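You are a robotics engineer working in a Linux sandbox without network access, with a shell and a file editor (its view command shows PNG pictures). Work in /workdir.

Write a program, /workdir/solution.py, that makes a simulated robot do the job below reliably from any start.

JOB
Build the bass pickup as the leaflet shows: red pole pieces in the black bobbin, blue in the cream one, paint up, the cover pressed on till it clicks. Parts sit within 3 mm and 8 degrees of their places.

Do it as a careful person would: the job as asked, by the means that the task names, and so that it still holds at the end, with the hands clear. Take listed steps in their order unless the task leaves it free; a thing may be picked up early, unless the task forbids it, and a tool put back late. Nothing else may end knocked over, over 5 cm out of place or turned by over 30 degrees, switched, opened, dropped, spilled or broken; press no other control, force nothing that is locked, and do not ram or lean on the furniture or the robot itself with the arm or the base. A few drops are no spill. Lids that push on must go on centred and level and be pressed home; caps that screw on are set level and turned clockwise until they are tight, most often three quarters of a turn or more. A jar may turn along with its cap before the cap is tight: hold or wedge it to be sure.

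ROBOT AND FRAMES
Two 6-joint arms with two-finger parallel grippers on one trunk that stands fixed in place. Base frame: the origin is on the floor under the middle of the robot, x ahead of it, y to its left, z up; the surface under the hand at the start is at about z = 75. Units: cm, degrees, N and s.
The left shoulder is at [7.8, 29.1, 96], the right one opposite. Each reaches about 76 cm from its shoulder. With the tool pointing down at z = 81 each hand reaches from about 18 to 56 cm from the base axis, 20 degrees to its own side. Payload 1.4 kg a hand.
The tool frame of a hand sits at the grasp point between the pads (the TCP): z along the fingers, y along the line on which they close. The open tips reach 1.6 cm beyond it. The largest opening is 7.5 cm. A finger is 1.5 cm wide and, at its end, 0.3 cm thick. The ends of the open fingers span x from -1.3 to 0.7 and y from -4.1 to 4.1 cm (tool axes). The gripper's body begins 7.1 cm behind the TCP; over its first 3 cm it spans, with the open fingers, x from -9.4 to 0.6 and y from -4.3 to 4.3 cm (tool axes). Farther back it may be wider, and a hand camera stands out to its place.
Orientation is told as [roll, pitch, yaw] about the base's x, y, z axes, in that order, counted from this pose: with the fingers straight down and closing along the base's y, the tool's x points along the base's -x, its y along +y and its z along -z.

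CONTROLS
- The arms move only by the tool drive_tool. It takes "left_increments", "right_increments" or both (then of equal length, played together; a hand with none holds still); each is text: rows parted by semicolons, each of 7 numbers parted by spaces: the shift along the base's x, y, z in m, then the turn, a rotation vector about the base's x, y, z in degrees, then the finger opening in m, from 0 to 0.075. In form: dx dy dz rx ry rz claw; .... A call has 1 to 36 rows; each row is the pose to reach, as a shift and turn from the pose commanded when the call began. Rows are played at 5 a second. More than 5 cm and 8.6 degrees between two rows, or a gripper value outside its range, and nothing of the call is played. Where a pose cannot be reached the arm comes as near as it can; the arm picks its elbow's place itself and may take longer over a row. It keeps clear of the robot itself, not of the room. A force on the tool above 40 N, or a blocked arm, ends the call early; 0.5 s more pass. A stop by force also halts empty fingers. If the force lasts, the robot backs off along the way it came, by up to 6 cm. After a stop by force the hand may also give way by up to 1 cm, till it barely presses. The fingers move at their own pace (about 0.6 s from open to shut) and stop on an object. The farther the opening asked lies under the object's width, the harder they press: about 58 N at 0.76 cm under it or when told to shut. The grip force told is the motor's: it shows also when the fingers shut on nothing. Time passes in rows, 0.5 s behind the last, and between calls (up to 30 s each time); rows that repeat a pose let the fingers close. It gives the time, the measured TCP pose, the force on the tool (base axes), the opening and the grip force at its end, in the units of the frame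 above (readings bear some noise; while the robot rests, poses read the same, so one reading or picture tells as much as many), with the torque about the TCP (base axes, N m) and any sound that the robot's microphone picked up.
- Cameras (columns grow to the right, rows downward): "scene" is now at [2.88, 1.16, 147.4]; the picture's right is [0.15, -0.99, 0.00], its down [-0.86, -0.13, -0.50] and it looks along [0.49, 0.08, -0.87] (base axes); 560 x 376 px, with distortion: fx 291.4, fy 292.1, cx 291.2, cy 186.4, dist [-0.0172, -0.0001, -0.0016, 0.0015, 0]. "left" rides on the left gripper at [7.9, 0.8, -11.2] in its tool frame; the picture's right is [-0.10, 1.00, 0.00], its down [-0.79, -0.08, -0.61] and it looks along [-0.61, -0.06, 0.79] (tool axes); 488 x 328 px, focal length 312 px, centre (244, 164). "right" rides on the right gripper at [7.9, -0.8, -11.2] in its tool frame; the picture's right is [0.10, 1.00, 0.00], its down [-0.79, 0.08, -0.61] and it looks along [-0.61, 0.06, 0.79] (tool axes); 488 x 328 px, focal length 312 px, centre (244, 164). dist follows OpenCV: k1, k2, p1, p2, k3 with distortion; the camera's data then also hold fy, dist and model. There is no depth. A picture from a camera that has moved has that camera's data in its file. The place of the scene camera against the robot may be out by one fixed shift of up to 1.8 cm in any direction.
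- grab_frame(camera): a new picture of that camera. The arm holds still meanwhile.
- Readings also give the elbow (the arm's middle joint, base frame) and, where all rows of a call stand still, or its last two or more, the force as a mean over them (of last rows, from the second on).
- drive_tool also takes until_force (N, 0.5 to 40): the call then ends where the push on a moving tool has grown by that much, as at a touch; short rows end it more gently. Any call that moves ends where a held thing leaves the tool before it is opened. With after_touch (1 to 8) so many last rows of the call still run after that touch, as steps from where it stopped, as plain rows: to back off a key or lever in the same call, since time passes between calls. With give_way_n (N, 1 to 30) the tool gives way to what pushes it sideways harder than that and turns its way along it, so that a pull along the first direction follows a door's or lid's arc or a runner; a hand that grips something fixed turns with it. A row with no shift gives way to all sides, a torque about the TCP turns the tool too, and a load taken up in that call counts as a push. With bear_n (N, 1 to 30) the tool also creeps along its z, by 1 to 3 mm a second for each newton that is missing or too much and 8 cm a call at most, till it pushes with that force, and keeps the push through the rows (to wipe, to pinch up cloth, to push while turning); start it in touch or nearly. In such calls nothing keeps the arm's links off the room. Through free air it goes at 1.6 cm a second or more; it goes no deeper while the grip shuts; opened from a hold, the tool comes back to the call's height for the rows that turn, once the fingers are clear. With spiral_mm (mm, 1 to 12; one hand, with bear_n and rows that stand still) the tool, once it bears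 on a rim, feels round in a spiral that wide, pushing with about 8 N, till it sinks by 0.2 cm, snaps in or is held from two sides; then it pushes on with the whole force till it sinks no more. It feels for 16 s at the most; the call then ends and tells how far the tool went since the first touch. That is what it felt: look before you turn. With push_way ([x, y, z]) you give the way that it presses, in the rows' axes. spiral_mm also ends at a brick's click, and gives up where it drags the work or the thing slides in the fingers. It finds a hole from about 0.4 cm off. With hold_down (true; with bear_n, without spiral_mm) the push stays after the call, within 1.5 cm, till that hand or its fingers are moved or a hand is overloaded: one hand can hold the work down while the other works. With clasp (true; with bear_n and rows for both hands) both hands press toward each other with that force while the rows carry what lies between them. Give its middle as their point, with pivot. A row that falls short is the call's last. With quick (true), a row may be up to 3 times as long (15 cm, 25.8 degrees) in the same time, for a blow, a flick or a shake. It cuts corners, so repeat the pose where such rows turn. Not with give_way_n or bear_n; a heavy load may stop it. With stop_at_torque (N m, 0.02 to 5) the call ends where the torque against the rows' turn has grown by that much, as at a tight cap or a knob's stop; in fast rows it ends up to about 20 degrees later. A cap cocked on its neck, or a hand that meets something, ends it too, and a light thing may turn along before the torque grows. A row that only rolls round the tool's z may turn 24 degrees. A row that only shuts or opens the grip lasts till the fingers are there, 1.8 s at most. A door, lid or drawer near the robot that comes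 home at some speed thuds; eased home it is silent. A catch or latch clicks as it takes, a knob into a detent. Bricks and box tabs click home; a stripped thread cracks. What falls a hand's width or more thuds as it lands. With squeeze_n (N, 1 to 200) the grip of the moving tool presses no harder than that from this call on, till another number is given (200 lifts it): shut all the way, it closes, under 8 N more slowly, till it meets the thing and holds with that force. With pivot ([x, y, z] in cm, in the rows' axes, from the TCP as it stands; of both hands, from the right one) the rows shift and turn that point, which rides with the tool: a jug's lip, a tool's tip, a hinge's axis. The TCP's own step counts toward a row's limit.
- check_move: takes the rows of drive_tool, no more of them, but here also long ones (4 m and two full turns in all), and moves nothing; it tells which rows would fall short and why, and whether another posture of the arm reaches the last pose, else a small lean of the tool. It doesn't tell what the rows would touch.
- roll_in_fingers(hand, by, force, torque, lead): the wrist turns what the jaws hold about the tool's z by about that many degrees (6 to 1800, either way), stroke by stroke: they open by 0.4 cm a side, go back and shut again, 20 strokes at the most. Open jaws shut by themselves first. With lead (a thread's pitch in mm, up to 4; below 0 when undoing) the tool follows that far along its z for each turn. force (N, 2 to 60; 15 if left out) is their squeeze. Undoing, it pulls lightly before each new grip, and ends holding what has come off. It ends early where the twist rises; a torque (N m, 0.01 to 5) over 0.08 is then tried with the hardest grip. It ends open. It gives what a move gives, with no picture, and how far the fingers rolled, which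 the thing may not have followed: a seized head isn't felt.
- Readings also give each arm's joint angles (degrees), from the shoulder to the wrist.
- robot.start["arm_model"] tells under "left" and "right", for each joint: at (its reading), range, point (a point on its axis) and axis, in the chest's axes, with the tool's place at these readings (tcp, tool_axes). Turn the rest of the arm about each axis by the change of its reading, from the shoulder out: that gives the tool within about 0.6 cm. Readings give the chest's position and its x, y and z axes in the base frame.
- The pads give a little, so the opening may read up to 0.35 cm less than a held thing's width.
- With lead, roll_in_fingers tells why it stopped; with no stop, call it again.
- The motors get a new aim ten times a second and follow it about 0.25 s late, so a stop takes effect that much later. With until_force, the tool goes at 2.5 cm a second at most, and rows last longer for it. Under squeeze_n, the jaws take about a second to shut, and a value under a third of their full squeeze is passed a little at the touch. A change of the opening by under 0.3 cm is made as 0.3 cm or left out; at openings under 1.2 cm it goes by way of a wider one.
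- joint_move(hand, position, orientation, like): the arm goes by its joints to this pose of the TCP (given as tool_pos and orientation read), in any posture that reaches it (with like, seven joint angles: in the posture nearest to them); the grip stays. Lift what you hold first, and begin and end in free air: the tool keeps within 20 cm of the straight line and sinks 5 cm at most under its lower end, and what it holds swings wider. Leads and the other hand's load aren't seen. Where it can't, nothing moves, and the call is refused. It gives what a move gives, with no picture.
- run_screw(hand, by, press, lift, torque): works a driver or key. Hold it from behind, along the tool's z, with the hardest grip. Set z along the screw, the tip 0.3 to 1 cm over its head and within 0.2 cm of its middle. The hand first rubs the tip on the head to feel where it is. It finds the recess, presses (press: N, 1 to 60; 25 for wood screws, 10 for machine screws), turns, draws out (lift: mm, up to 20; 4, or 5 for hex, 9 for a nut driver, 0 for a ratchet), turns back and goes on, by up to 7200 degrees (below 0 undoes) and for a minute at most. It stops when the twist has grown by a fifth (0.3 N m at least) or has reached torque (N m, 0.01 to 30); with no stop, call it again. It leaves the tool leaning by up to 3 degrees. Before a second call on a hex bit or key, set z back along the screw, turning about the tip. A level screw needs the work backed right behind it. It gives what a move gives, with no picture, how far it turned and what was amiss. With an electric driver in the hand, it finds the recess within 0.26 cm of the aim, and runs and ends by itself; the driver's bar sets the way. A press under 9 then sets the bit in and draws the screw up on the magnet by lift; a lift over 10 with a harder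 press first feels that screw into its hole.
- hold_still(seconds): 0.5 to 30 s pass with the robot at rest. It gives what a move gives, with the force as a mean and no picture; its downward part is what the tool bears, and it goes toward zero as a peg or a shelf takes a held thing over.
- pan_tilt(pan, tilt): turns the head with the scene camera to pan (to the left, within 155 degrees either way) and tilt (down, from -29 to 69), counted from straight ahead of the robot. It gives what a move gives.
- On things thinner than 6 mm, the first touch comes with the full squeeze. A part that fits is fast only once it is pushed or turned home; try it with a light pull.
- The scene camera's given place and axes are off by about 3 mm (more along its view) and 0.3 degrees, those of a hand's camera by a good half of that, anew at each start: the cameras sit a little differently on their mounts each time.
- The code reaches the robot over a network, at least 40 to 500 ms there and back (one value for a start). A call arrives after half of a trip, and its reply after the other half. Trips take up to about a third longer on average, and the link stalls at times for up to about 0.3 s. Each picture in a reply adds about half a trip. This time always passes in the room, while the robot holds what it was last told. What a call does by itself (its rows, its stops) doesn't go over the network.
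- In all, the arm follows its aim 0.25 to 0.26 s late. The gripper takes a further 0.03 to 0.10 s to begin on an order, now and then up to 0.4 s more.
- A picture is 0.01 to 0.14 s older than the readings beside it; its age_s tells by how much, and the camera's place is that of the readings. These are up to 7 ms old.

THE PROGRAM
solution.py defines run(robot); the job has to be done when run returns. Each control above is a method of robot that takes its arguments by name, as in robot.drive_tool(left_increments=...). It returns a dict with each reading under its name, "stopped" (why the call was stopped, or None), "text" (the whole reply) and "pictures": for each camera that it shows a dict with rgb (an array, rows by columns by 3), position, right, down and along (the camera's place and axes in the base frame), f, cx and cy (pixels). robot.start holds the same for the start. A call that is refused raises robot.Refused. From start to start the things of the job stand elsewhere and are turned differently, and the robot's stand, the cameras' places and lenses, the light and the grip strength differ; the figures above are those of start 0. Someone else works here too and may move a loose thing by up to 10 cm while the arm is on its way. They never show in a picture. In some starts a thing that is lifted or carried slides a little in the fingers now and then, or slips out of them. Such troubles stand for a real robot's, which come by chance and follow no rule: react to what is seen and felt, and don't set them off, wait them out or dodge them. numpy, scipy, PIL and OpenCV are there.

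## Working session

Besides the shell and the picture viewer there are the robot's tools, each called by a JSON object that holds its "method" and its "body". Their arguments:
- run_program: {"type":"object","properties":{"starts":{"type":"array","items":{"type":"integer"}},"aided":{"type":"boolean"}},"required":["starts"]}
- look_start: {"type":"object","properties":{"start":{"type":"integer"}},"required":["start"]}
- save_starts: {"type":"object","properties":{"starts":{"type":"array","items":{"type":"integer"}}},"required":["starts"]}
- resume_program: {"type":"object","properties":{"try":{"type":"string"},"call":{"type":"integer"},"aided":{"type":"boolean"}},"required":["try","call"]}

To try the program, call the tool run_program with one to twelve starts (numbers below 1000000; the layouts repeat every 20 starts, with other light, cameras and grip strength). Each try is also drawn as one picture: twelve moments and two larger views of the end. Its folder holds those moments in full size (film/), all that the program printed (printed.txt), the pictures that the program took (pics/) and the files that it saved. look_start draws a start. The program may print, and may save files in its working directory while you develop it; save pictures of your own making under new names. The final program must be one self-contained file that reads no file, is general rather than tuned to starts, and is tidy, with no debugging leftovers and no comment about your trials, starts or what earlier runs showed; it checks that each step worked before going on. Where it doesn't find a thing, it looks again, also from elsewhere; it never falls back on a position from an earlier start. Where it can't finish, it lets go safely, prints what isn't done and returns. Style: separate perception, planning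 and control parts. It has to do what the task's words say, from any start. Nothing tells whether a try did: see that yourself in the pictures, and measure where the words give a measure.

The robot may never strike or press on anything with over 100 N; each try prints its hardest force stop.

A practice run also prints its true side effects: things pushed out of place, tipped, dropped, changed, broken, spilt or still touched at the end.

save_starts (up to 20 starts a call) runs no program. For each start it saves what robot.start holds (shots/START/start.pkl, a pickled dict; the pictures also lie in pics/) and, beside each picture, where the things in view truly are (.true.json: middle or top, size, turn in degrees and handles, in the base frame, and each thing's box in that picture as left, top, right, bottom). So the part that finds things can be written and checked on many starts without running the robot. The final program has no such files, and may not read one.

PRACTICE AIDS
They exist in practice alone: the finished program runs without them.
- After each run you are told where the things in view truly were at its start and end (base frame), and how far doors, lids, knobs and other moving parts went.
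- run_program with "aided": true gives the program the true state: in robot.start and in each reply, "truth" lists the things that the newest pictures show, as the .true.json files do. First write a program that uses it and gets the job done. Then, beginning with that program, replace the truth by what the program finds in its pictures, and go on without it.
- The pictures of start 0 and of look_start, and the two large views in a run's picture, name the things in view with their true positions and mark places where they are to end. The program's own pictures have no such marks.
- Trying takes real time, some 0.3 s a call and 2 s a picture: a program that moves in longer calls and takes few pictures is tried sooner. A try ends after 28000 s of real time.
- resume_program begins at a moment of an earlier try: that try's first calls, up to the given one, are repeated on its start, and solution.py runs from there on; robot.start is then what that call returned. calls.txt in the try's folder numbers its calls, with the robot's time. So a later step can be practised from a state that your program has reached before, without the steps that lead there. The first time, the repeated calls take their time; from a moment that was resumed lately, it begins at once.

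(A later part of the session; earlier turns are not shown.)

```bash
cd /workdir && cat src/f_finding.py
```

```text
# ======================================================================================
# Perception: finding the parts
# ======================================================================================

class Volume:
    """Gathers what several pictures show at each point of a grid over the table."""

    LOW, STEP, SHAPE = np.array([-14.5, -42.0, -0.75]), 0.25, (23, 350, 128)

    def __init__(self):
        points = self.point(np.moveaxis(np.indices(self.SHAPE), 0, -1))
        self.open = np.all([solid.distance(points) > -0.7 for solid in BACKGROUND], 0)
        self.open &= SUPPORTS[1].distance(points) > -0.4

    def point(self, index):
        return self.LOW + self.STEP * np.asarray(index)[..., ::-1]

    def cast(self, picture, image):
        """The image's value at each grid point."""
        lens = np.array([[picture.focal, 0, picture.centre[0]], [0, picture.focal, picture.centre[1]], [0, 0, 1]])
        planes = [np.c_[self.STEP * EX, self.STEP * EY, self.point((k, 0, 0)) - picture.camera.p]
                  for k in range(self.SHAPE[0])]
        return np.array([cv2.warpPerspective(image.astype(np.float32), lens @ picture.camera.R.T @ plane,
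                                             self.SHAPE[:0:-1], flags=cv2.INTER_LINEAR | cv2.WARP_INVERSE_MAP)
                         for plane in planes])

    def views(self, pictures):
        return sum(self.cast(p, p.clear) for p in pictures)

    def paint(self, pictures, colour):
        """The share of the pictures that show paint around each grid point."""
        share = sum(self.cast(p, p.paint(colour)) for p in pictures) / (self.views(pictures) + 0.5)
        return ndimage.uniform_filter(share, 3) * self.open

    def edges(self, pictures):
        """Evidence for a level edge of each direction through each grid point."""
        total = np.zeros((DIRECTIONS, *self.SHAPE), np.uint8)
        for picture in pictures:
            pixels, tangents = picture.edge_points()
            along = picture.on_level(pixels + tangents, 0) - picture.on_level(pixels, 0)
            bins = np.arctan2(along[:, 1], along[:, 0]) / np.pi * DIRECTIONS
            marks = np.zeros_like(total)
            for k in range(self.SHAPE[0]):
                points = picture.on_level(pixels, self.point((k, 0, 0))[2])
                i, j, _ = np.round((points - self.LOW) / self.STEP).astype(int).T
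                inside = (i >= 0) & (i < self.SHAPE[2]) & (j >= 0) & (j < self.SHAPE[1])
                for rounded in (np.floor, np.ceil):
                    marks[rounded(bins[inside]).astype(int) % DIRECTIONS, k, j[inside], i[inside]] = 1
            total += marks + cv2.dilate(marks.reshape(-1, self.SHAPE[2]), np.ones((3, 3))).reshape(total.shape)
        views = ndimage.maximum_filter(self.views(pictures), (1, 3, 3))
        return (total * (40 * self.open / (views + 1.5))).astype(np.int16)

    def best_poses(self, pictures, kind, scene, count):
        """The poses in which a bobbin or cover can lie and the edges of its top have most evidence."""
        pad, shape, edges = np.array([12, 24, 24]), self.SHAPE[1:], TOP_FACES[kind]
        evidence = np.pad(self.edges(pictures), [(0, 0)] + [(n, n) for n in pad])
        ground = self.point(np.moveaxis(np.indices((1, *shape)), 0, -1)).reshape(-1, 3)
        floor = np.pad(np.round(scene.heights(ground).reshape(shape) / self.STEP).astype(np.int8), pad[1], "edge")
        foot = rectangle((0, 0, -2 * SIZES[kind][2]), np.subtract(SIZES[kind][:2], 0.15), 2.3, 0).points

        def cells(points):
            return np.round(points / self.STEP).astype(int)[:, ::-1] + pad
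        attitudes = block_attitudes(kind)
        best, which = np.zeros(shape, np.int16), np.zeros(shape, int)
        for number, attitude in enumerate(attitudes):
            rim = cells(attitude(foot))
            gaps = np.array([np.int8(k - pad[0]) - floor[j:j + shape[0], i:i + shape[1]] for k, j, i in rim])
            rests = (np.abs(gaps.min(0)) < 2) & (gaps[rim[:, 0] >= rim[:, 0].mean()].min(0) < 4)
            if rests.any():
                tangents = edges.tangents @ attitude.R.T
                bins = np.round(np.arctan2(tangents[:, 1], tangents[:, 0]) / np.pi * DIRECTIONS).astype(int) % DIRECTIONS
                score = rests * sum(evidence[direction, k, j:j + shape[0], i:i + shape[1]]
                                    for direction, (k, j, i) in zip(bins, cells(attitude(edges.points) - self.LOW * EZ)))
                which[score > best] = number
                np.maximum(best, score, out=best)
        for _ in range(count):
            j, i = np.unravel_index(best.argmax(), shape)
            yield attitudes[which[j, i]].shifted(self.point((0, j, i)) * [1, 1, 0])
            best[max(0, j - 4):j + 5, max(0, i - 4):i + 5] = 0


def information_of(spread):
    """Information of a pose that may shift (cm) and turn (degrees) by about `spread`."""
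    return np.diag((np.r_[spread[:3], np.radians(spread[3:])] + 1e-4) ** -2)


def views_of(part, pictures, edges=None):
    base = part.pose
    return [(p, edges or part.edges(p.camera.inv @ base), lambda x, eye=p.camera.inv: eye @ base.nudged(x))
            for p in pictures]


def fit_part(part, pictures, spread, reaches=(4, 3, 2), edges=None):
    """Moves a part to where its edges fit the pictures best."""
    fit = fit_edges(views_of(part, pictures, edges), information_of(spread), reaches)
    part.pose = part.pose.nudged(fit.x)
    return fit


def showing(pictures, point):
    return [p for p in pictures if p.shows(p.project(point + box_corners((-1, -1, 0), (1, 1, 0)))).any()]


TOP_FACES = {"bobbin": rectangle((0, 0, 0), BOBBIN_HALF, 1.2, 0)
             + sum(circle((0, y, 0), BORE_RADIUS, 8) for y in BORE_Y),
             "cover": rectangle((0, 0, 0), COVER_HALF, 0.9, 0)
             + sum(circle((x, y, 0), COVER_BORE, 6) for x in (-PIN_X, PIN_X) for y in BORE_Y)}


def block_attitudes(kind):
    """How a bobbin or cover may lie: level, or tilted over an edge, with the height of its top."""
    corners = Part(kind, "", Pose()).solid().outline()
    leans = [np.eye(3)] + [about(axis, tilt) for tilt in (8, 15, 23, 31, 40) for axis in (EX, EY, -EX, -EY)]
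    turns = [lean @ about(EZ, yaw) for lean in leans for yaw in range(0, 180, 5)]
    poses = [Pose(R, EZ * (level - (corners @ R[2]).min())) for R in turns
             for level in (-BOARD_THICK, 0, 0.7, SEAT + BOBBIN_HIGH, SEAT + POLE_LONG)]
    return [pose for pose in poses if pose.p[2] < (2 * SIZES[kind][2] + 0.7 if np.abs(pose.R[2, 1]) > 0.4 else 4.5)]


def settle(part, pictures, scene):
    """Fits a bobbin or cover in a pose in which it can rest, and notes how well that fits."""
    pictures = sorted(pictures, key=lambda picture: np.linalg.norm(picture.camera.p - part.pose.p))
    start, = search_edges(views_of(part, pictures[:5]), information_of((0.15, 0.15, 0.1, 1, 1, 1.5)), 1)
    part.pose = part.pose.nudged(start)
    fit_part(part, pictures, (0.3, 0.3, 0.15, 4, 4, 4), (4, 3, 3))
    free = part.pose
    level = min((-BOARD_THICK, 0), key=lambda z: abs(z + part.half[2] - part.middle[2]))
    flat = Pose(turn_onto(free.R[:, 2], EZ) @ free.R, np.r_[free.p[:2], level + 2 * part.half[2]])
    results = []
    for pose, loose, worth in ((flat, 0, 1.0), (scene.resting(part), 1, 0.97), (free, 2, 0.85)):
        part.pose = pose
        fit = fit_part(part, pictures, (0.2, 0.2, 0.02 * loose ** 2, 0.5 * loose ** 2, 0.5 * loose ** 2, 3))
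        results.append((fit.matched / (fit.shown + 40) * worth - max(0, abs(scene.gap_under(part)) - 0.25), part.pose))
    outline, part.pose = max(results, key=lambda result: result[0])
    holes = part.edges(Pose(None, -EZ))
    facing = [p for p in pictures if angle_between(p.camera.p - part.pose.p, part.pose.R[:, 2]) < 62]
    fits = [track_edges(view, information_of((0.14, 0.14, 0, 0, 0, 0.5)))
            for view in views_of(part, facing[:6], holes[holes.drop == 0])]
    part.sureness = (outline + sum(f.matched for f in fits) / (sum(f.shown for f in fits) + 30)) / 2


def shade(part, pictures):
    """Whether a bobbin's top face is black or cream."""
    spots = part.pose([(x, y, 0) for x in (-0.8, 0.8) for y in (-3.8, -1.9, 0, 1.9, 3.8)])
    ratios = []
    for picture in pictures:
        pixels = picture.project(spots)
        usual = np.median(picture.level[picture.clear > 0])
        ratios += list(sample(picture.level, pixels)[picture.shows(pixels)] / usual)
    return "cream" if ratios and np.median(ratios) > 0.85 else "black"


def find_block(kind, pictures, scene, volume, expected=()):
    """The likeliest bobbin or cover that the pictures show, apart from those in the scene. The
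    expected poses are tried first."""
    known = [part.solid() for part in scene.parts if kind != "cover" or not part.fitted]
    pictures = [p.hiding(RACKS + known) for p in pictures]
    guesses = []
    for pose in itertools.chain(expected, volume.best_poses(pictures, kind, scene, 14)):
        guesses.append(Part(kind, "black", pose))
        settle(guesses[-1], showing(pictures, pose.p), scene)
        if guesses[-1].sureness > 0.75:
            break
    part = max(guesses, key=lambda guess: guess.sureness)
    if kind == "bobbin":
        part.colour = shade(part, pictures)
    return part


def paint_patches(point, colour, pictures):
    """For each picture that shows a pole's worth of paint near a point: the picture, the pixels
    around the point, and how clearly each shows paint."""
    for picture in pictures:
        radius = 1.05 * picture.focal / np.linalg.norm(point - picture.camera.p)
        steps = np.linspace(-radius, radius, 25)
        disc = np.stack(np.meshgrid(steps, steps), -1).reshape(-1, 2)
        disc = disc[np.hypot(*disc.T) <= radius] + picture.project(point)
        paint = sample(picture.paint(colour), disc)
        if picture.shows(disc).mean() > 0.85 and 0.1 < paint.mean() < 0.7:
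            yield picture, disc, paint


def paint_middle(point, colour, pictures):
    """The middle of the patch of paint that several pictures show near a point."""
    for _ in range(3):
        normal, right = 0.02 * np.eye(3), 0.02 * point
        for picture, disc, paint in paint_patches(point, colour, pictures):
            ray = unit(picture.rays(paint @ disc / paint.sum()))
            across = np.eye(3) - np.outer(ray, ray)
            normal, right = normal + across, right + across @ picture.camera.p
        point = np.linalg.solve(normal, right)
    return point


def meets_paint(pose, eye, rays):
    """Which rays from the eye meet a pole piece at this pose on its paint, and how far along."""
    eye, rays = pose.inv(eye), rays @ pose.R + 1e-9
    square, middle = (rays[:, :2] ** 2).sum(1), -rays[:, :2] @ eye[:2]
    chord = np.sqrt(np.maximum(middle ** 2 - square * (eye[:2] @ eye[:2] - POLE_RADIUS ** 2), 0))
    ends = np.sort((np.array([[0], [-POLE_LONG]]) - eye[2]) / rays[:, 2], 0)
    enter, leave = np.maximum((middle - chord) / square, ends[0]), np.minimum((middle + chord) / square, ends[1])
    return (enter < leave) & (eye[2] + enter * rays[:, 2] > -PAINT_LONG), enter


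def paint_mismatch(pose, patches):
    """How unlike the patches of paint are to those that a pole piece at this pose would show.
    Near pictures count most, and a patch may come out a little small."""
    misses, weights = [], []
    for picture, disc, paint in patches:
        expected = meets_paint(pose, picture.camera.p, picture.rays(disc))[0] + 1e-6
        shift = expected @ disc / expected.sum() - paint @ disc / paint.sum()
        expected = meets_paint(pose, picture.camera.p, picture.rays(disc + shift))[0]
        misses.append(np.where(expected, 0.7 * (1 - paint), 1.3 * paint).sum() / (paint.sum() + expected.sum()) * 2)
        weights.append(np.linalg.norm(picture.camera.p - pose.p) ** -3)
    return np.average(misses, weights=weights)


def edge_support(part, pictures):
    """How much speaks for a part's edges in the pictures."""
    layouts = [(p, *p.layout(edges, place(np.zeros(6)))) for p, edges, place in views_of(part, pictures)]
    return sum(p.support(pixels[usable], normals[usable]) for p, pixels, normals, usable in layouts)


POLE_AXES = [(EZ, 0.0), (-EZ, 0.5)] + [(about(EZ, yaw) @ about(EY, tilt) @ EZ, 0.2 if tilt == 90 else 1.0)
                                       for tilt in (30, 60, 90, 120) for yaw in range(0, 360, 15)]


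def orient_pole(colour, point, pictures, scene):
    """The pole piece whose paint is near a point (standing, upside down, lying or leaning), or None."""
    middle = paint_middle(point, colour, pictures)
    patches = list(paint_patches(middle, colour, pictures))
    pictures = [picture for picture, _, _ in patches]
    scored = []
    for axis, rarity in POLE_AXES:
        part = Part("pole", colour, Pose(turn_onto(EZ, axis), middle + axis * PAINT_LONG / 2))
        gap = abs(scene.gap_under(part))
        if gap < 0.6 and len(patches) > 1:
            scored.append((rarity + (gap / 0.25) ** 2 + 12 * paint_mismatch(part.pose, patches)
                           - 0.08 * edge_support(part, pictures) / len(pictures), part))
    if not scored:
        return None
    part = min(scored, key=lambda pair: pair[0])[1]
    if abs(part.tilt % 90 - 45) > 40:
        foot = part.solid().surface()[:, 2].min()
        levels = scene.floors(part)
        part.pose = part.pose.shifted(EZ * (levels[np.abs(levels - foot).argmin()] - foot))
    fit_part(part, pictures, pole_spread(part, 0.15), (3, 2))
    return part


def pole_spread(part, shift, rise=0.0):
    """How a pole piece may differ from its pose and still stand, lie or lean as it does."""
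    if abs(part.tilt % 90 - 45) < 40:
        return shift, shift, 0.1, 8, 8, 8
    return shift, shift, rise, 0, 0, 8 * (abs(part.tilt - 90) < 5)


def find_pole(colour, pictures, scene, volume):
    """The clearest pole piece of a colour that the pictures show apart from those in the scene, or None."""
    pictures = [p.hiding([part.solid() for part in scene.parts if part.colour == colour]) for p in pictures]
    scores = volume.paint(pictures, colour)
    for _ in range(6):
        k, j, i = np.unravel_index(scores.argmax(), scores.shape)
        if scores[k, j, i] < 0.5:
            break
        part = orient_pole(colour, volume.point((k, j, i)), pictures, scene)
        if part:
            part.sureness = scores[k, j, i]
            return part
        scores[:, max(0, j - 4):j + 5, max(0, i - 4):i + 5] = 0
    return None


def paint_score(part, picture, around):
    """How well the paint around a pole piece agrees with its pose: 1 at best, about 0 if it is too
    dark or hidden to tell, less if the pole isn't there."""
    eye, middle = picture.camera.p, part.pose((0, 0, -PAINT_LONG / 2))
    distance = picture.camera.inv(middle)[2]
    steps = np.linspace(-1, 1, 25) * picture.focal / max(distance, 2)
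    pixels = np.stack(np.meshgrid(steps, steps), -1).reshape(-1, 2) + picture.project(middle)
    rays = picture.rays(pixels)
    expected, along = meets_paint(part.pose, eye, rays)
    shown = picture.shows(pixels) & in_sight(eye + rays * np.where(expected, along, distance)[:, None], eye, around, 0.03)
    paint = sample(picture.paint(part.colour, wary=False), pixels)
    bare = (1 - paint) * np.clip((sample(picture.smooth, pixels).mean(1) - 15) / 25, 0, 1)
    return (np.where(expected, paint - 0.5 * bare, -0.7 * paint) @ shown) / ((expected & shown).sum() + 10)


def follow(part, picture, spread, around=(), frame=Pose(), held=False):
    """Looks in one picture for a part that may have moved by about `spread` along a frame's axes.
    The fit has the part's pose, a score to compare fits by, and whether the part was seen."""
    local, eye = frame.inv @ part.pose, picture.camera.inv @ frame
    edges = part.edges(eye @ local)
    edges = edges[in_sight(part.pose(edges.points), picture.camera.p, around)]
    if held and part.kind == "pole":
        edges = edges[edges.points[:, 2] > -PAINT_LONG - 0.01]  # bare metal mirrors what is near it
    view = picture, edges, lambda x: eye @ local.nudged(x)
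    information = information_of(spread)
    fits = [fit_edges([view], information, (3, 2, 2), guess)
            for guess in [np.zeros(6)] + search_edges([view], information, 4)]
    for fit in fits:
        fit.pose = frame @ local.nudged(fit.x)
        fit.score = fit.matched - 0.35 * fit.shown - 0.5 * fit.x @ information @ fit.x
        fit.seen = fit.share > 0.5 and fit.matched > 40
        if part.kind == "pole":
            paint = fit.paint = paint_score(part.at(fit.pose), picture, around)
            fit.score += 30 * paint
            outlined = fit.share > (0.55 if paint > -0.15 else 0.75) and fit.matched > (15 if paint > -0.15 else 35)
            fit.seen = outlined or paint > (-0.25 if held else 0.1)
    return max(fits, key=lambda fit: fit.score)


def height_in_place(part, pictures, scene):
    """How far above its place a part sits that should be there: inf if the pictures show that it
    isn't there, and nan if they don't show the place."""
    fits = [follow(part, picture, (0.03, 0.03, 0.4, 1.5, 1, 0.5), scene.around(part)) for picture in pictures]
    for f in fits: say('in place', str(part), tw(f.x), f.matched, f.shown, round(getattr(f, 'paint', 0), 2))
    heights = [part.at(fit.pose).top - part.top if fit.seen else np.inf
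               for fit in fits if fit.shown > (12 if part.kind == "pole" else 60)]
    return sorted(heights)[(len(heights) - 1) // 2] if heights else np.nan
```

```bash
cd /workdir && cat src/e_scene.py src/d_calibration.py
```

```text
# ======================================================================================
# The scene: what stands where
# ======================================================================================

class Solid:
    """A box, or an upright cylinder if `round`, with its middle at pose."""

    def __init__(self, pose, half, round=False):
        self.pose, self.half, self.round = pose, np.asarray(half, float), round

    @staticmethod
    def between(low, high):
        return Solid(Pose(None, np.add(low, high) / 2), np.subtract(high, low) / 2)

    def placed(self, pose):
        return Solid(pose @ self.pose, self.half, self.round)

    def outline(self):
        """Points whose convex hull is the solid."""
        if self.round:
            return self.pose(np.vstack([circle(EZ * z, self.half[0], 12).points for z in (-self.half[2], self.half[2])]))
        return self.pose(box_corners(-self.half, self.half))

    def surface(self):
        """Points along the solid's edges and, if it is round, its sides."""
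        if self.round:
            return self.pose(np.vstack([circle(EZ * z, self.half[0], 12).points
                                        for z in np.linspace(-1, 1, 4) * self.half[2]]))
        return self.pose(slab(EZ * self.half[2], self.half, 0.4, 2 * self.half[2]).points)

    def distance(self, points):
        local = np.abs((points - self.pose.p) @ self.pose.R)
        if self.round:
            out = np.stack([np.hypot(local[..., 0], local[..., 1]), local[..., 2]], -1) - self.half[1:]
        else:
            out = local - self.half
        return np.linalg.norm(np.maximum(out, 0), axis=-1) + np.minimum(out.max(-1), 0)

    def hides(self, eye, points, margin):
        """Which points lie in or behind the solid, seen from an eye."""
        rays = (points - eye) @ self.pose.R + 1e-9
        ends = (np.multiply.outer((-1, 1), self.half + margin) - self.pose.inv(eye))[:, None] / rays
        return np.maximum(ends.min(0).max(1), 0) < np.minimum(ends.max(0).min(1), 1)


def in_sight(points, eye, solids, margin=-0.03):
    """Which points none of the solids hides from an eye."""
    return ~np.any([solid.hides(eye, points, margin) for solid in solids] + [np.zeros(len(points), bool)], 0)


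SIZES = {"pole": (POLE_RADIUS, POLE_RADIUS, POLE_LONG / 2),
         "bobbin": (*BOBBIN_HALF, BOBBIN_HIGH / 2), "cover": (*COVER_HALF, COVER_HIGH / 2)}


class Part:
    """A loose part; its pose is that of its top face in the board's frame."""

    def __init__(self, kind, colour, pose):
        self.kind, self.colour, self.pose = kind, colour, pose
        self.half = np.array(SIZES[kind])
        self.fitted = False
        self.sureness = 0.0

    def __str__(self):
        return f"{self.colour} {self.kind}"

    def at(self, pose):
        moved = copy.copy(self)
        moved.pose = pose
        return moved

    def matches(self, other, within):
        """Whether another part is like this one and stands upright where this one does."""
        across = abs(other.pose.R[:, 0] @ self.pose.R[:, 1]) * (self.kind != "pole")
        return (str(other) == str(self) and other.tilt < 6 and across < 0.05
                and np.linalg.norm(other.pose.p - self.pose.p) < within)

    @property
    def foot(self):
        return self.pose((0, 0, -2 * self.half[2]))

    @property
    def middle(self):
        return self.pose((0, 0, -self.half[2]))

    @property
    def top(self):
        """The height of its highest point."""
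        return self.solid().outline()[:, 2].max()

    @property
    def tilt(self):
        return angle_between(self.pose.R[:, 2], EZ)

    @property
    def heading(self):
        """The direction (degrees) to which its top is tilted."""
        return np.degrees(np.arctan2(self.pose.R[1, 2], self.pose.R[0, 2]))

    def solid(self):
        return Solid(Pose(self.pose.R, self.middle), self.half, self.kind == "pole")

    def edges(self, seen):
        """Its edges for a camera in whose frame it is at `seen`."""
        if self.kind == "pole":
            return pole_edges(seen.inv.p)
        edges = BOBBIN_EDGES if self.kind == "bobbin" else COVER_EDGES
        if angle_between(seen.inv.p, EZ) > 68:
            return edges[edges.drop != 0]
        return edges


LEAFLET_FOOT, LEAFLET_LEAN = Pose(about(EY, 22.5), (12.4, -12.7, -BOARD_THICK)), (5.0, 24.8, 14.0)
SUPPORTS = [Solid.between((-200, -200, -50), (200, 200, -BOARD_THICK)),
            Solid.between((-BOARD_HALF[0], -BOARD_HALF[1], -5), (*BOARD_HALF, 0)),
            Solid.between((-PLATE_HALF[0], -PLATE_HALF[1], -1), (*PLATE_HALF, PLATE_TOP))]
RACKS = [Solid(Pose(None, (x, y, RACK_TOP / 2)), (*RACK_HALF, RACK_TOP / 2)) for x, y in RACK_AT]
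SUPPORTS += RACKS
PINS = [Solid(Pose(None, (x, y, 0)), (0.2, 0.2, PIN_TOP), True) for x in (-PIN_X, PIN_X) for y in (-PIN_Y, PIN_Y)]
TAB_PINS = [Solid(Pose(None, (0, y, 0)), (TAB_HALF, TAB_HALF, 0.7)) for y in (-5.7, 5.7)]
BACKGROUND = [Solid(LEAFLET_FOOT @ Pose(None, (LEAFLET_LEAN[0], 0, LEAFLET_LEAN[2])), LEAFLET_LEAN),
              Solid(Pose(None, (18.3, 17.5, 0)), (2.9, 2.9, 4.9), True), Solid.between((15.4, 13, -5), (60, 90, 0.6)),
              Solid.between((21.5, 13, -5), (60, 90, 5.5)), Solid.between((25, -90, -5), (60, 90, 22))]


@functools.lru_cache(64)
def hand_points(opening):
    """Points on the hand's surface (tool frame), close together near the finger tips."""
    points = []
    for back in np.r_[np.arange(0, 3, 0.25), np.arange(3, 8.8, 0.47)]:
        near, far = TIP[0] + TIP_REACH[0], min(TIP[0] - TIP_REACH[1], -np.interp(back, (0, 5.1, 8.7), (0.45, 4.95, 9.35)))
        thick = np.interp(back, (0, 2.7, 5.9, 7.0), (0.28, 0.76, 2.1, 2.7))
        for share in np.linspace(0, 1, 4 if back < 2 else 5):
            for y in (0, thick + (0.3 - thick) * share):
                points += [(near + (far - near) * share, s * (opening / 2 + y), TIP[2] - back) for s in (1, -1)]
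    points += [(x, y, z) for x in (-9.4, -7, -4.5, -2, 0.8) for y in (-4.5, -2.2, 0, 2.2, 4.5) for z in (-7.1, -11, -16)]
    points += [(x, y, -6.5) for x in (-1.5, 0.8) for y in (-6.5, 6.5)]
    lens = Pose(about(EY, -37.7), (7.9, 0, -11.2))
    return np.vstack([points, lens(box_corners((-2.4, -3.2, -2.6), (2.4, 3.2, 0.4)))])


class Scene:
    """The fixed things and the parts seen so far."""

    def __init__(self):
        self.parts = []

    def solids(self, but=()):
        return SUPPORTS + PINS + TAB_PINS + BACKGROUND + [p.solid() for p in self.parts if p not in but]

    def around(self, part):
        """The solids that may hide some of a part."""
        return SUPPORTS[1:] + [p.solid() for p in self.parts if p is not part]

    def landmarks(self, eye):
        """The edges in sight whose places are known."""
        sets = [(None, BOARD_EDGES)] + [(p, p.edges(Pose(None, -eye) @ p.pose).placed(p.pose))
                                        for p in self.parts if p.fitted and p.kind == "bobbin"]
        return sum(edges[in_sight(edges.points, eye, [p.solid() for p in self.parts if p is not owner], 0.08)]
                   for owner, edges in sets)

    def heights(self, points, but=()):
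        """The height of what lies under points."""
        heights = np.full(len(points), -BOARD_THICK)
        for solid in SUPPORTS + [p.solid() for p in self.parts if p not in but and (p.fitted or p.kind != "pole" and p.tilt < 3)]:
            top = solid.pose.p[2] + solid.half[2]
            under = solid.distance(np.c_[points[:, :2], np.full(len(points), top - 0.01)]) < 0
            heights[under] = np.maximum(heights[under], top)
        return heights

    def in_bore(self, part):
        """Whether a pole piece stands in a hole of a rack or of a bobbin."""
        bores = [(x, y + k * RACK_PITCH, 0) for x, y in RACK_AT for k in (-1.5, -0.5, 0.5, 1.5)]
        bores += [p.pose((0, y, 0)) for p in self.parts if p.kind == "bobbin" for y in BORE_Y]
        nearest = np.linalg.norm((bores - part.middle)[:, :2], axis=1).min()
        return part.kind == "pole" and abs(part.tilt - 90) > 80 and nearest < 0.35

    def floors(self, part):
        """The heights on which a pole piece at about its place may rest."""
        if self.in_bore(part):
            return np.array([SEAT if np.hypot(*part.middle[:2]) < 4 else 0.0])
        return self.heights(part.middle + circle((0, 0, 0), 0.35, 8).points)

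    def resting(self, part):
        """The pose in which a bobbin or cover would come to rest from where it is."""
        foot = rectangle((0, 0, -2 * part.half[2]), part.half[:2] - 0.06, 0.12, 0).points
        pose, middle = part.pose, part.middle
        for _ in range(3):
            points = pose(foot)
            plane = optimize.linprog([1, 0, 0], -np.c_[np.ones(len(foot)), points[:, :2] - middle[:2]],
                                     -self.heights(points, [part]), bounds=[(-2, 9), (-1.3, 1.3), (-1.3, 1.3)]).x
            up = unit([-plane[1], -plane[2], 1])
            top = np.r_[middle[:2], plane[0] + part.half[2] / up[2]] + part.half[2] * up
            pose = Pose(turn_onto(pose.R[:, 2], up) @ pose.R, top)
        return pose

    def gap_under(self, part):
        """How far a part is from being held up; negative if it sinks into something."""
        points = part.solid().surface()
        if self.in_bore(part):
            return points[:, 2].min() - self.floors(part)[0]
        gaps = np.min([solid.distance(points) for solid in self.solids([part]) if solid not in BACKGROUND], 0)
        if part.kind == "pole" and 20 < part.tilt % 90 < 70 and gaps.min() > -0.15:
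            return gaps[(points - part.middle) @ part.pose.R[:, 2] * part.pose.R[2, 2] > 0].min()
        return gaps.min()

    def clearance(self, poses, opening, but=(), carried=None):
        """Least gap between the hand at these poses and anything else. Points far from the tips
        are less sure, so they count as nearer. `carried` are more points in the tool's frame."""
        points = hand_points(round(float(opening), 1))
        doubt = 0.07 * np.maximum(np.linalg.norm(points[:, ::2] - TIP[::2], axis=1) - 1.2, 0)
        if carried is not None:
            points, doubt = np.vstack([points, carried]), np.r_[doubt, np.zeros(len(carried))]
        points = np.array([pose(points) for pose in poses])
        low, high = points.min((0, 1)) - 4, points.max((0, 1)) + 4
        gap = 4.0
        for solid in self.solids(but):
            corners = solid.outline()
            if (corners.max(0) > low).all() and (corners.min(0) < high).all():
                gap = min(gap, (solid.distance(points) - doubt).min())
        return gap


# ======================================================================================
# Perception: where the hands truly are
# ======================================================================================

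SIDES = ("left", "right")


class ArmModel:
    """Turns an arm's readings into the true pose of its hand and camera.

    Its 12 parameters are six joint offsets, the sag of three joints under gravity, and a turn
    of the camera on its mount. The camera's place on the hand is measured from the fingers."""

    SPREAD = np.radians([1.0, 1.5, 1.5, 2.0, 2.0, 2.0, 1.0, 1.0, 1.0, 0.2, 0.2, 0.2])
    PLAY = np.radians([0.35, 0.25, 0.25, 0.35, 0.4, 0.35])

    def __init__(self, start, side):
        self.side = side
        self.chain = Chain(start, side)
        self.read_mount = self.chain.tool0.inv @ camera_pose(start["pictures"][side])
        self.mount = Pose(self.read_mount.R, CAMERA_AT[side])
        self.params = np.zeros(len(self.SPREAD))

    def loads(self, q):
        """Gravity's lever on the three joints that carry the arm, each about 1 at full stretch."""
        tool, points, axes = self.chain.frames(q)
        masses = np.array([(points[1] + points[2]) / 2, (points[2] + points[3]) / 2,
                           (points[4] + tool.p) / 2])
        levers = [np.cross(masses[j - 1:] - points[j], -EZ).sum(0) @ axes[j] for j in (1, 2, 3)]
        return np.array(levers) / [100, 40, 10]

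    def errors(self, loads, params=None):
        params = self.params if params is None else params
        return params[:6] + np.r_[0, loads * params[6:9], 0, 0]

    def camera_on_hand(self, params=None):
        """The mount, turned about the finger tips so that these keep their place in the picture."""
        R = turn((self.params if params is None else params)[9:])
        return Pose(R, TIP - R @ TIP) @ self.mount

    def hand(self, q):
        """True pose of the hand at joint readings q."""
        return self.chain.pose(q + self.errors(self.loads(q)))

    def readings_for(self, goal, seed=None):
        """Joint readings at which the hand truly is at goal, or None."""
        q = self.chain.solve(goal, seed)
        return None if q is None else q - self.errors(self.loads(q))

    def fingers(self, opening):
        """The fingers and the gripper's body as convex solids in the camera's frame."""
        groups = [("near", "near_out", "far", "knee", "heel", "back"),
                  ("knee", "shoulder", "root", "root_top", "heel", "back")]
        solids = [finger_points(g, sign, opening) for g in groups for sign in (1, -1)]
        solids.append(box_corners((-1.0, -7.5, -8.0), (0.8, 7.5, -5.6)))
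        return [self.mount.inv(solid) for solid in solids]

    def measure_mount(self, pictures, opening):
        """Finds the camera's place on the hand from the outline of the open fingers."""
        edges = finger_edges(opening)
        views = [(p, edges, lambda x: self.mount.shifted(x).inv) for p in pictures]
        fit = fit_edges(views, np.eye(3) / 0.3 ** 2, (12, 6, 3, 2))
        self.mount = self.mount.shifted(fit.x)
        return fit


class Calibration:
    """Kalman filter over both arms' parameters and the board's place (x, y, z, yaw), fed by the
    edges of the board, its racks and the baseplate in each picture."""

    def __init__(self, start):
        self.arms = {side: ArmModel(start, side) for side in SIDES}
        self.state = np.zeros(28)
        self.state[26] = TABLE_Z + BOARD_THICK
        spread = np.r_[ArmModel.SPREAD, ArmModel.SPREAD, 30, 30, 0.3, 0.3]
        self.covariance = np.diag(spread ** 2)

    @staticmethod
    def board_at(state):
        return Pose(turn(EZ * state[-1]), state[-4:-1])

    @property
    def board(self):
        return self.board_at(self.state)

    @staticmethod
    def indices(side):
        return np.r_[12 * SIDES.index(side) + np.arange(12), 24:28]

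    def prior(self, side, q):
        """Information on one arm's parameters, the board's place, the play of the joints and the
        arm's reach, which is less sure the more the arm is stretched."""
        own = self.indices(side)
        reach = 0.1 * (45 / max(self.arms[side].chain.bend(q), 12)) ** 2
        information = np.diag(np.r_[np.zeros(16), ArmModel.PLAY ** -2, reach ** -2])
        information[:16, :16] = np.linalg.inv(self.covariance[np.ix_(own, own)])
        return information

    def viewer(self, side, q):
        """The board as the camera sees it, as a function of changes to what prior() covers."""
        arm, base = self.arms[side], self.state[self.indices(side)]
        loads, (_, joints, _) = arm.loads(q), arm.chain.frames(q)
        outward = unit(joints[3] - joints[1])

        def place(x):
            state = base + x[:16]
            hand = arm.chain.pose(q + arm.errors(loads, state[:12]) + x[16:22]).shifted(outward * x[22])
            return (hand @ arm.camera_on_hand(state[:12])).inv @ self.board_at(state)
        return place

    def update(self, side, change, information):
        """Takes over the result of a fit that began from prior()."""
        own = self.indices(side)
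        before = self.covariance[np.ix_(own, own)]
        gain = self.covariance[:, own] @ np.linalg.inv(before)
        self.state = self.state + gain @ change[:16]
        self.covariance = self.covariance - gain @ (before - np.linalg.inv(information)[:16, :16]) @ gain.T
        for name, arm in self.arms.items():
            arm.params = self.state[self.indices(name)[:12]]

    def match(self, side, picture, q, guess):
        """Fits the board's edges in a picture, beginning from a guess of the changes."""
        return fit_edges([(picture, BOARD_EDGES, self.viewer(side, q))], self.prior(side, q), (10, 6, 3, 2, 2), guess)

    def observe(self, side, picture, q, landmarks, learn):
        """Finds landmarks in a picture, learns from a good match, and gives the fit its camera."""
        place = self.viewer(side, q)
        fit = track_edges((picture, landmarks, place), self.prior(side, q))
        fit.good = fit.share > (0.45 if fit.matched > 120 else 0.6) and fit.matched >= 15
        fit.camera = place(fit.x).inv
        if learn and fit.share > 0.7 and fit.matched >= 60:
            self.update(side, fit.x, fit.information)
        return fit

    def guesses(self, side, picture, q):
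        """Changes that would lay one of the model's racks on a wooden strip in the picture."""
        place, prior = self.viewer(side, q), self.prior(side, q)
        for outline in wooden_strips(picture):
            for x, y in RACK_AT:
                corners = np.array([[x + sx * RACK_HALF[0], y + sy * RACK_HALF[1], RACK_TOP]
                                    for sx, sy in STRIP_CORNERS])
                change = np.zeros(len(prior))
                change[12:14] = (picture.on_level(outline, self.board.p[2] + RACK_TOP)
                                 - self.board(corners)).mean(0)[:2]
                for _ in range(4):
                    now = picture.pixels(place(change)(corners)).ravel()
                    J = np.array([picture.pixels(place(change + 1e-4 * e)(corners)).ravel() - now
                                  for e in np.eye(len(prior))]).T / 1e-4 / 2.5
                    change += np.linalg.solve(prior + J.T @ J,
                                              J.T @ (outline.ravel() - now) / 2.5 - prior @ change)
                if change @ prior @ change < 40:
                    yield change


STRIP_CORNERS = ((1, 1), (1, -1), (-1, -1), (-1, 1))


def wooden_strips(picture):
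    """Pixel corners of yellow strips that have the size of a rack."""
    red, green, blue = np.moveaxis(picture.balanced, 2, 0)
    yellowness = (red - blue) / (red + 10) * (green > 0.6 * red) * (picture.clear > 0)
    level = TABLE_Z + BOARD_THICK + RACK_TOP
    found = []
    for threshold in (0.2, 0.28, 0.14, 0.38, 0.09):
        mask = cv2.morphologyEx((yellowness > threshold).astype(np.uint8), cv2.MORPH_OPEN, np.ones((5, 5)))
        for contour in cv2.findContours(mask, cv2.RETR_EXTERNAL, cv2.CHAIN_APPROX_NONE)[0]:
            box = cv2.minAreaRect(picture.on_level(contour[:, 0], level)[:, :2].astype(np.float32))
            width, length = sorted(box[1])
            known = any(np.hypot(*np.subtract(box[0], middle)) < 1 for middle in found)
            if not known and abs(length / (2 * RACK_HALF[1]) - 1) < 0.15 and 1.7 < width < 3.6:
                corners = cv2.boxPoints(box)
                order = [np.argmax((corners - box[0]) @ [sx * 6, sy]) for sx, sy in STRIP_CORNERS]
                if len(set(order)) == 4:
                    found.append(box[0])
                    yield picture.project(np.c_[corners[order], np.full(4, level)])
```

```bash
cd /workdir && cat tmp/pk.py; cat tmp/log.sh; cat tmp/ed.py; cat dev/build.sh; cat dev/rec.py; ls runs | tail -30
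```

```text
import sys,glob,re,numpy as np,collections
S=collections.defaultdict(list);N=collections.defaultdict(list)
for d in sorted(sum([glob.glob(f'/workdir/runs/{r}_*') for r in sys.argv[1:]],[])):
    L=open(d+'/say.txt').read().split('\n');kind=None;n=0
    for i,l in enumerate(L):
        m=re.search(r'PLAN \w+ (\w+)',l)
        if m: kind=m[1];n=0
        m=re.search(r'\[(\d+)\] PECK \[(.*?)\] sunk (\S+) lag (\S+)',l)
        if m:
            n+=1;nx=[x for x in L[i+1:i+5] if 'grasp' not in x and 'LOOK' not in x and 'probe' not in x][0];ok='lowered' in nx
            S[kind].append((float(m[3]),float(m[4]),ok,d.split('/')[-1][:3]+'/'+d.split('start')[1]+':'+m[1],np.array(m[2].split(),float)))
            if ok: N[kind].append(n)
for k,v in S.items():
    print(k,len(v),'pecks to success',np.bincount(N[k]))
    print(' sunk hist',np.histogram([x[0] for x in v],[-9,-1,0,.5,1,1.5,2,2.5,3,4,99])[0])
    print(' unclear',[(x[3],x[0],x[1]) for x in v if not x[2] and x[0]>1])
    e=np.array([x[4][:2] for x in v if x[2]]);print(' success at',e.mean(0).round(2),e.std(0).round(2))
#!/bin/bash
# log.sh run [extra grep -v pattern]
grep -v "\]    ray\|\] track\|\] found\|\] trial\|\] in place\|\] press \|\] pick error\|\] lowered\|\] grasp  ${2:+\|$2}" /workdir/runs/$1*/say.txt -h | cut -c1-170
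def sub(f,a,b,n=1):
    f=f if '/' in f else __import__('glob').glob(f'/workdir/src/{f}_*.py')[0]
    s=open(f).read();assert a in s,(f,a);open(f,'w').write(s.replace(a,b,n))
def between(f,a,b,new):
    """replace from start of a up to (not including) b"""
    f=f if '/' in f else __import__('glob').glob(f'/workdir/src/{f}_*.py')[0]
    s=open(f).read();i=s.index(a);j=s.index(b,i+1) if b else len(s);open(f,'w').write(s[:i]+new+s[j:])
#!/bin/bash
# build.sh [extra files]: development build with recorder;  R="run call" to resume
cd /workdir; cat src/*.py dev/rec.py "$@" > solution.py
if [ -n "$R" ]; then set -- $R; echo "RESUME=('$(basename $(ls -d runs/$1* | head -1))',$2)" >> solution.py; fi
python3 -m py_compile solution.py
import pickle,time as _time,traceback as _tb
np.set_printoptions(suppress=True,linewidth=170,precision=2)
ALL=False;LOG=[];QUIET=[0];NOTES=[];SAYF=[]
def _pack(r):
    r=dict(r);r['pictures']={c:dict(p,rgb=cv2.imencode('.png',np.ascontiguousarray(p['rgb']))[1]) for c,p in (r.get('pictures') or {}).items()};return r
def _unpack(r):
    r=dict(r);r['pictures']={c:dict(p,rgb=cv2.imdecode(p['rgb'],1)) for c,p in r['pictures'].items()};return r
class Rec:
    def __init__(s,robot):
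        s._r=robot;s.start=robot.start;s.Refused=robot.Refused;s.truth={};s.old=[]
        if globals().get('RESUME'):
            st,old,_=pickle.load(open(f'/workdir/runs/{RESUME[0]}/log.pkl','rb'));s.start=_unpack(st);s.old=old[:RESUME[1]]
        s._note(s.start);QUIET[0]=len(s.old);s.off={}
        for side in SIDES: s.off[side]=[Pose(),Pose()]
    def _follow(s,k,which,r):
        for side in SIDES:
            t=k.get(side+'_increments')
            if t:
                a=np.array(t.split(';')[-1].split(),float);s.off[side][which]=s.off[side][which].nudged(np.r_[a[:3]*100,np.radians(a[3:6])])
                if 'commanded pose is now' in r['text'] or 'out of reach' in r['text']: s.off[side][which]=Pose()
    def _adjust(s,k):
        k=dict(k)
        for side in SIDES:
            t=k.get(side+'_increments')
            if t and s.off[side]:
                mine,true=s.off[side];rows=[]
                for row in t.split(';'):
                    a=np.array(row.split(),float);w=true.twist_to(mine.nudged(np.r_[a[:3]*100,np.radians(a[3:6])]))
                    rows.append(' '.join('%.6f'%v for v in (*w[:3]/100,*np.degrees(w[3:]),a[6])))
                k[side+'_increments']=';'.join(rows);s.off[side]=None
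        return k
    def _note(s,r):
        for t in r.get('truth') or []: s.truth[(t['name'],tuple(np.round(t['centre'])))]=t
    def __getattr__(s,n):
        f=getattr(s._r,n)
        def g(**k):
            if len(LOG)<len(s.old):
                m,kk,r=s.old[len(LOG)];LOG.append((m,kk,r))
                assert m==n,('diverged',len(LOG),m,n)
                for key in k:
                    if key.endswith('increments'):
                        a,b=[np.array(t.split(';')[-1].split(),float) for t in (k[key],kk[key])]
                        if np.abs(a-b)[:3].max()>5e-3: print('replay differs at',len(LOG),a-b)
                if isinstance(r,tuple): raise s.Refused(r[1])
                s._follow(k,0,r);s._follow(kk,1,r)
                r=_unpack(r);s._note(r);return r
            if s.old: k=s._adjust(k)
            try: r=f(**k)
            except s.Refused as e: LOG.append((n,k,('refused',str(e))));raise
            LOG.append((n,k,_pack(r)));s._note(r);return r
        return g
def extra(r): return [l for l in r['text'].split('\n') if not l.startswith(('time','left_','right_','chest','left joints','right joints'))]
def _plain(o):
    if isinstance(o,Calibration): return dict(state=o.state.copy(),cov=o.covariance.copy(),mounts={k:a.mount.p.copy() for k,a in o.arms.items()})
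    if isinstance(o,Scene): return [(p.kind,p.colour,p.pose.R.copy(),p.pose.p.copy(),p.fitted) for p in o.parts]
    if isinstance(o,Pose): return (o.R.copy(),o.p.copy())
    return o
def note(*a): NOTES.append((len(LOG),[_plain(o) for o in a]))
def say(*a):
    if len(LOG)>=QUIET[0]:
        if not SAYF: SAYF.append(None if __name__=='sol' else open('say.txt','w',1))
        _print('[%d]'%len(LOG),*[np.round(x,2) if isinstance(x,(np.ndarray,float)) else x for x in a],file=SAYF[0])
_run=globals().get('run')
def run(robot):
    R=Rec(robot)
    try: globals().get('experiment',_run)(R)
    except Exception: _tb.print_exc(file=__import__('sys').stdout)
    finally:
        with open('log.pkl','wb') as f: pickle.dump((_pack(R.start),LOG,NOTES),f)
_print=print
def print(*a,**k):
    if a and str(a[0]).startswith('Trying'):
        say('TROUBLE',*a,[l.name for l in _tb.extract_tb(__import__('sys').exc_info()[2])][2:])
        if __name__!='sol': _print('[%d]'%len(LOG),a[0][14:])
    else: _print(*a,**k)
def tw(t): return np.round(np.r_[t[:3]*10,np.degrees(t[3:])],1)
025_start11
025_start15
025_start18
025_start2
025_start9
026_start1
026_start12
026_start14
026_start20
026_start31
026_start35
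027_start13
027_start16
027_start17
027_start19
027_start32
027_start4
027_start55
027_start7
028_start10
028_start16
028_start36
028_start5
028_start6
029_start22
029_start23
029_start28
029_start41
029_start56
029_start75
```

```bash
cd /workdir && grep -n -E "PECK|lowered|PLAN|ray|SLID" runs/029_start56/say.txt | sed -n 1,90p | cut -c1-200
```

```text
15:[41] PLAN black bobbin [ 6.27 16.57  0.6 ] left 28.32 yaw -92 pitch -30 roll 4 4.6
19:[49] grasp SLID [-1.2  0.3 -1.5  3.1  0.3 -1.7] 144 186 0 60 78 [-1.2  0.3 -1.5  3.1  0.3 -1.7] 2.3
22:[58] PECK [-0.62 -1.53  9.71] sunk 6.24 lag -0.89 [ 0.   0.2 -0. ] aim [0. 0.]
23:[60] lowered 0.1 [ 0.2 -1.6  2.3 -0.2  0.1 -0.2] 3.28 []
25:[63] PLAN cream bobbin [ 3.56 25.69  0.6 ] left 15.19 yaw -24 pitch -30 roll 0 4.6
35:[81] PECK [-0.38 -0.92 17.49] sunk -1.64 lag 5.92 [-0.1  0.2  0.2] aim [0. 0.]
36:[81]    ray [-0.38 -0.92]
37:[83] PECK [ 0.11  0.9  10.15] sunk 5.71 lag -0.24 [0.2 0.1 0. ] aim [0.02 0.27]
38:[85] lowered 0.7 [0.3 1.  7.8 0.2 0.1 0. ] 2.06 []
40:[88] PLAN red pole [-5.28 25.9   1.05] left 8.6 yaw -1 pitch -28 roll 0 2.3
47:[104] PECK [-0.39  1.24 11.3 ] sunk 0.7 lag 4.96 [-0.1  0.  -0.2] aim [0. 0.]
48:[104]    ray [-1.22  1.83]
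49:[106] PECK [0.33 0.13 5.83] sunk 6.14 lag 0.73 [-0.2  0.3 -0.1] aim [-0.08 -0.01]
50:[108] lowered 0.3 [ 0.3  0.3  3.1 -0.2  0.2 -0.1] 2.46 []
52:[111] PLAN red pole [-2.08 31.14  0.05] left 9.24 yaw 6 pitch -28 roll 0 2.3
59:[127] PECK [ 0.07 -0.56 10.41] sunk 1.57 lag 4.05 [-0.   0.2  0. ] aim [0. 0.]
60:[127]    ray [-1.85  0.7 ]
61:[129] PECK [-1.02 -0.67 11.69] sunk 0.3 lag 5.42 [-0.2  0.1 -0.1] aim [-0.08 -0.01]
62:[129]    ray [-1.4  -0.42]
63:[131] PECK [-0.11  0.17  6.62] sunk 5.35 lag 1.28 [ 0.2  0.3 -0.3] aim [-0.03  0.08]
64:[131] lowered 0.6 [ 0.   0.1  6.6  0.2  0.3 -0.3] 2.87 []
66:[134] PLAN red pole [-8.71 18.03  1.05] left 10.39 yaw -13 pitch -28 roll 0 2.3
72:[150] PECK [ 1.2  -0.24  6.03] sunk 5.94 lag 1.44 [-0.3 -0.2  0.1] aim [0. 0.]
73:[152] lowered 0.2 [ 1.1 -0.2  1.5 -0.3 -0.2  0.1] 2.56 []
75:[155] PLAN red pole [-6.55  6.89  1.05] left 11.19 yaw -27 pitch -20 roll 0 2.3
82:[171] PECK [-0.07  0.13  9.86] sunk 2.13 lag 3.93 [ 0.1 -0.2 -0.3] aim [0. 0.]
83:[171]    ray [-2.42  0.76]
84:[173] PECK [0.15 0.81 4.25] sunk 7.74 lag -0.56 [ 0.2 -0.1 -0.2] aim [-0.08 -0.01]
85:[173] lowered 0.6 [ 0.1  0.8  4.3  0.2 -0.1 -0.2] 1.74 []
87:[176] PLAN blue pole [  8.47 -23.63   1.05] right 10.0 yaw 11 pitch -28 roll 0 2.3
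95:[186] grasp SLID [ 2.3  0.5  1.9 -0.4  0.4  0.8] 41 44 0.7 6 46 [ 2.3  0.5  1.9 -0.4  0.4  0.8] 0.81
99:[195] PECK [0.66 0.54 6.96] sunk 5.02 lag 1.24 [ 0.  -0.2  0.1] aim [0. 0.]
100:[197] lowered 0.1 [ 0.6  1.1  5.8  0.3 -0.4  0.2] 6.77 []
101:[197]    ray [-4.25 -4.24]
103:[199] PECK [16.57 11.99 17.74] sunk -6.02 lag 11.35 [ 2.1 -3.4 -0. ] aim [-0.08 -0.01]
104:[199]    ray [23.11 18.2 ]
106:[201] PECK [-15.28  -7.83   8.5 ] sunk 3.44 lag 2.04 [0.3 0.7 0.5] aim [-0.08 -0.01]
108:[203] lowered 0.1 [-14.4  -6.8  -1.5   0.4   0.8   0.7] 2.22 []
160:[259] PLAN blue pole [ -4.28 -24.53   1.05] right 11.52 yaw 13 pitch -28 roll 0 2.3
169:[278] PECK [ 0.4   1.68 12.55] sunk -0.59 lag 5.76 [ 0.  -0.5  0.4] aim [0. 0.]
170:[278]    ray [1.19 1.89]
171:[280] PECK [ 0.03  0.03 12.06] sunk -0.08 lag 5.36 [-0.  -0.3  0.3] aim [-0.08 -0.01]
172:[280]    ray [0.11 0.05]
173:[282] PECK [-0.11 -0.16 12.14] sunk -0.16 lag 5.52 [-0.2 -0.2  0.4] aim [-0.12  0.03]
174:[282]    ray [ 0.09 -0.11]
175:[284] PECK [-0.09 -1.84 12.1 ] sunk -0.13 lag 5.34 [-0.4 -0.2  0.4] aim [-0.27  0.14]
176:[284]    ray [ 0.05 -1.8 ]
177:[286] PECK [-1.03  0.97 12.18] sunk -0.2 lag 5.56 [-0.1 -0.1  0.3] aim [-0.27  0.14]
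178:[286]    ray [-0.77  1.04]
179:[288] PECK [-0.6  -0.22 12.16] sunk -0.17 lag 5.58 [-0.1 -0.1  0.2] aim [-0.21 -0.09]
180:[288]    ray [-0.38 -0.16]
181:[290] PECK [ 0.93  0.29 12.18] sunk -0.19 lag 5.77 [-0.  -0.1  0.3] aim [0.7  0.08]
182:[290]    ray [1.18 0.36]
183:[292] PECK [-0.76  0.12 12.15] sunk -0.16 lag 5.61 [-0.  -0.   0.4] aim [-0.03  0.15]
184:[292]    ray [-0.54  0.18]
185:[294] PECK [ 0.14 -0.4  12.17] sunk -0.2 lag 5.52 [-0.2 -0.3  0.3] aim [ 0.7 -0.2]
186:[294]    ray [ 0.39 -0.33]
187:[296] PECK [-0.15  0.53 12.26] sunk -0.28 lag 5.64 [-0.1 -0.1  0.4] aim [0.05 0.92]
188:[296]    ray [0.22 0.63]
189:[298] PECK [-1.27 -0.63 12.16] sunk -0.18 lag 5.31 [-0.1 -0.1  0.4] aim [-1.24 -0.46]
190:[298]    ray [-1.05 -0.57]
191:[300] PECK [ 1.21 -0.17 12.24] sunk -0.27 lag 5.58 [-0.2 -0.3  0.5] aim [ 1.28 -0.57]
192:[300]    ray [ 1.55 -0.08]
193:[302] PECK [-2.13  1.16 12.29] sunk -0.31 lag 5.74 [-0.1 -0.1  0.3] aim [-0.9   1.34]
194:[302]    ray [-1.72  1.27]
201:[316] PLAN blue pole [-11.8  -10.     0.05] left 14.25 yaw -47 pitch -20 roll 0 2.3
208:[333] PECK [ 0.26  0.09 12.59] sunk -0.62 lag 6.51 [-0.3  0.1  0.4] aim [0. 0.]
209:[333]    ray [ 0.43 -0.56]
210:[335] PECK [ 0.66 -1.59 11.87] sunk 0.1 lag 5.79 [-0.3 -0.2  0.2] aim [-0.12  0.12]
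211:[335]    ray [ 0.63 -1.44]
212:[337] PECK [ 0.09 -0.67 11.79] sunk 0.18 lag 5.59 [-0.3 -0.3  0.1] aim [-0.12  0.12]
213:[337]    ray [ 0.03 -0.44]
214:[339] PECK [-0.3  -0.71 11.7 ] sunk 0.26 lag 5.76 [-0.4 -0.2  0.3] aim [-0.14  0.35]
215:[339]    ray [-0.38 -0.38]
216:[341] PECK [-0.25  0.43 11.72] sunk 0.24 lag 5.73 [-0.4 -0.2  0.1] aim [-0.01  0.42]
217:[341]    ray [-0.33  0.73]
218:[343] PECK [-0.73  0.52 11.69] sunk 0.28 lag 5.8 [-0.4  0.   0. ] aim [0.34 0.4 ]
219:[343]    ray [-0.81  0.86]
220:[345] PECK [ 0.43  0.11 11.67] sunk 0.3 lag 5.58 [-0.4 -0.1  0.1] aim [0.52 0.38]
221:[345]    ray [0.34 0.48]
222:[347] PECK [ 0.74 -0.45 11.69] sunk 0.28 lag 5.73 [-0.4  0.   0.2] aim [1.03 0.14]
223:[347]    ray [ 0.66 -0.11]
224:[349] PECK [-0.29 -1.12 11.6 ] sunk 0.36 lag 5.71 [-0.5 -0.1  0.2] aim [-0.93 -0.09]
225:[349]    ray [-0.4  -0.68]
226:[351] PECK [ 1.45  0.06 11.7 ] sunk 0.28 lag 5.67 [-0.2 -0.1  0.1] aim [1.28 0.4 ]
227:[351]    ray [1.37 0.39]
228:[353] PECK [-0.06 -0.56 11.58] sunk 0.39 lag 5.47 [-0.2 -0.2  0.1] aim [-1.17  0.05]
229:[353]    ray [-0.17 -0.11]
230:[355] PECK [-1.24 -0.92 11.56] sunk 0.4 lag 5.36 [-0.4  0.1  0.2] aim [-1.36 -0.19]
231:[355]    ray [-1.36 -0.43]
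```

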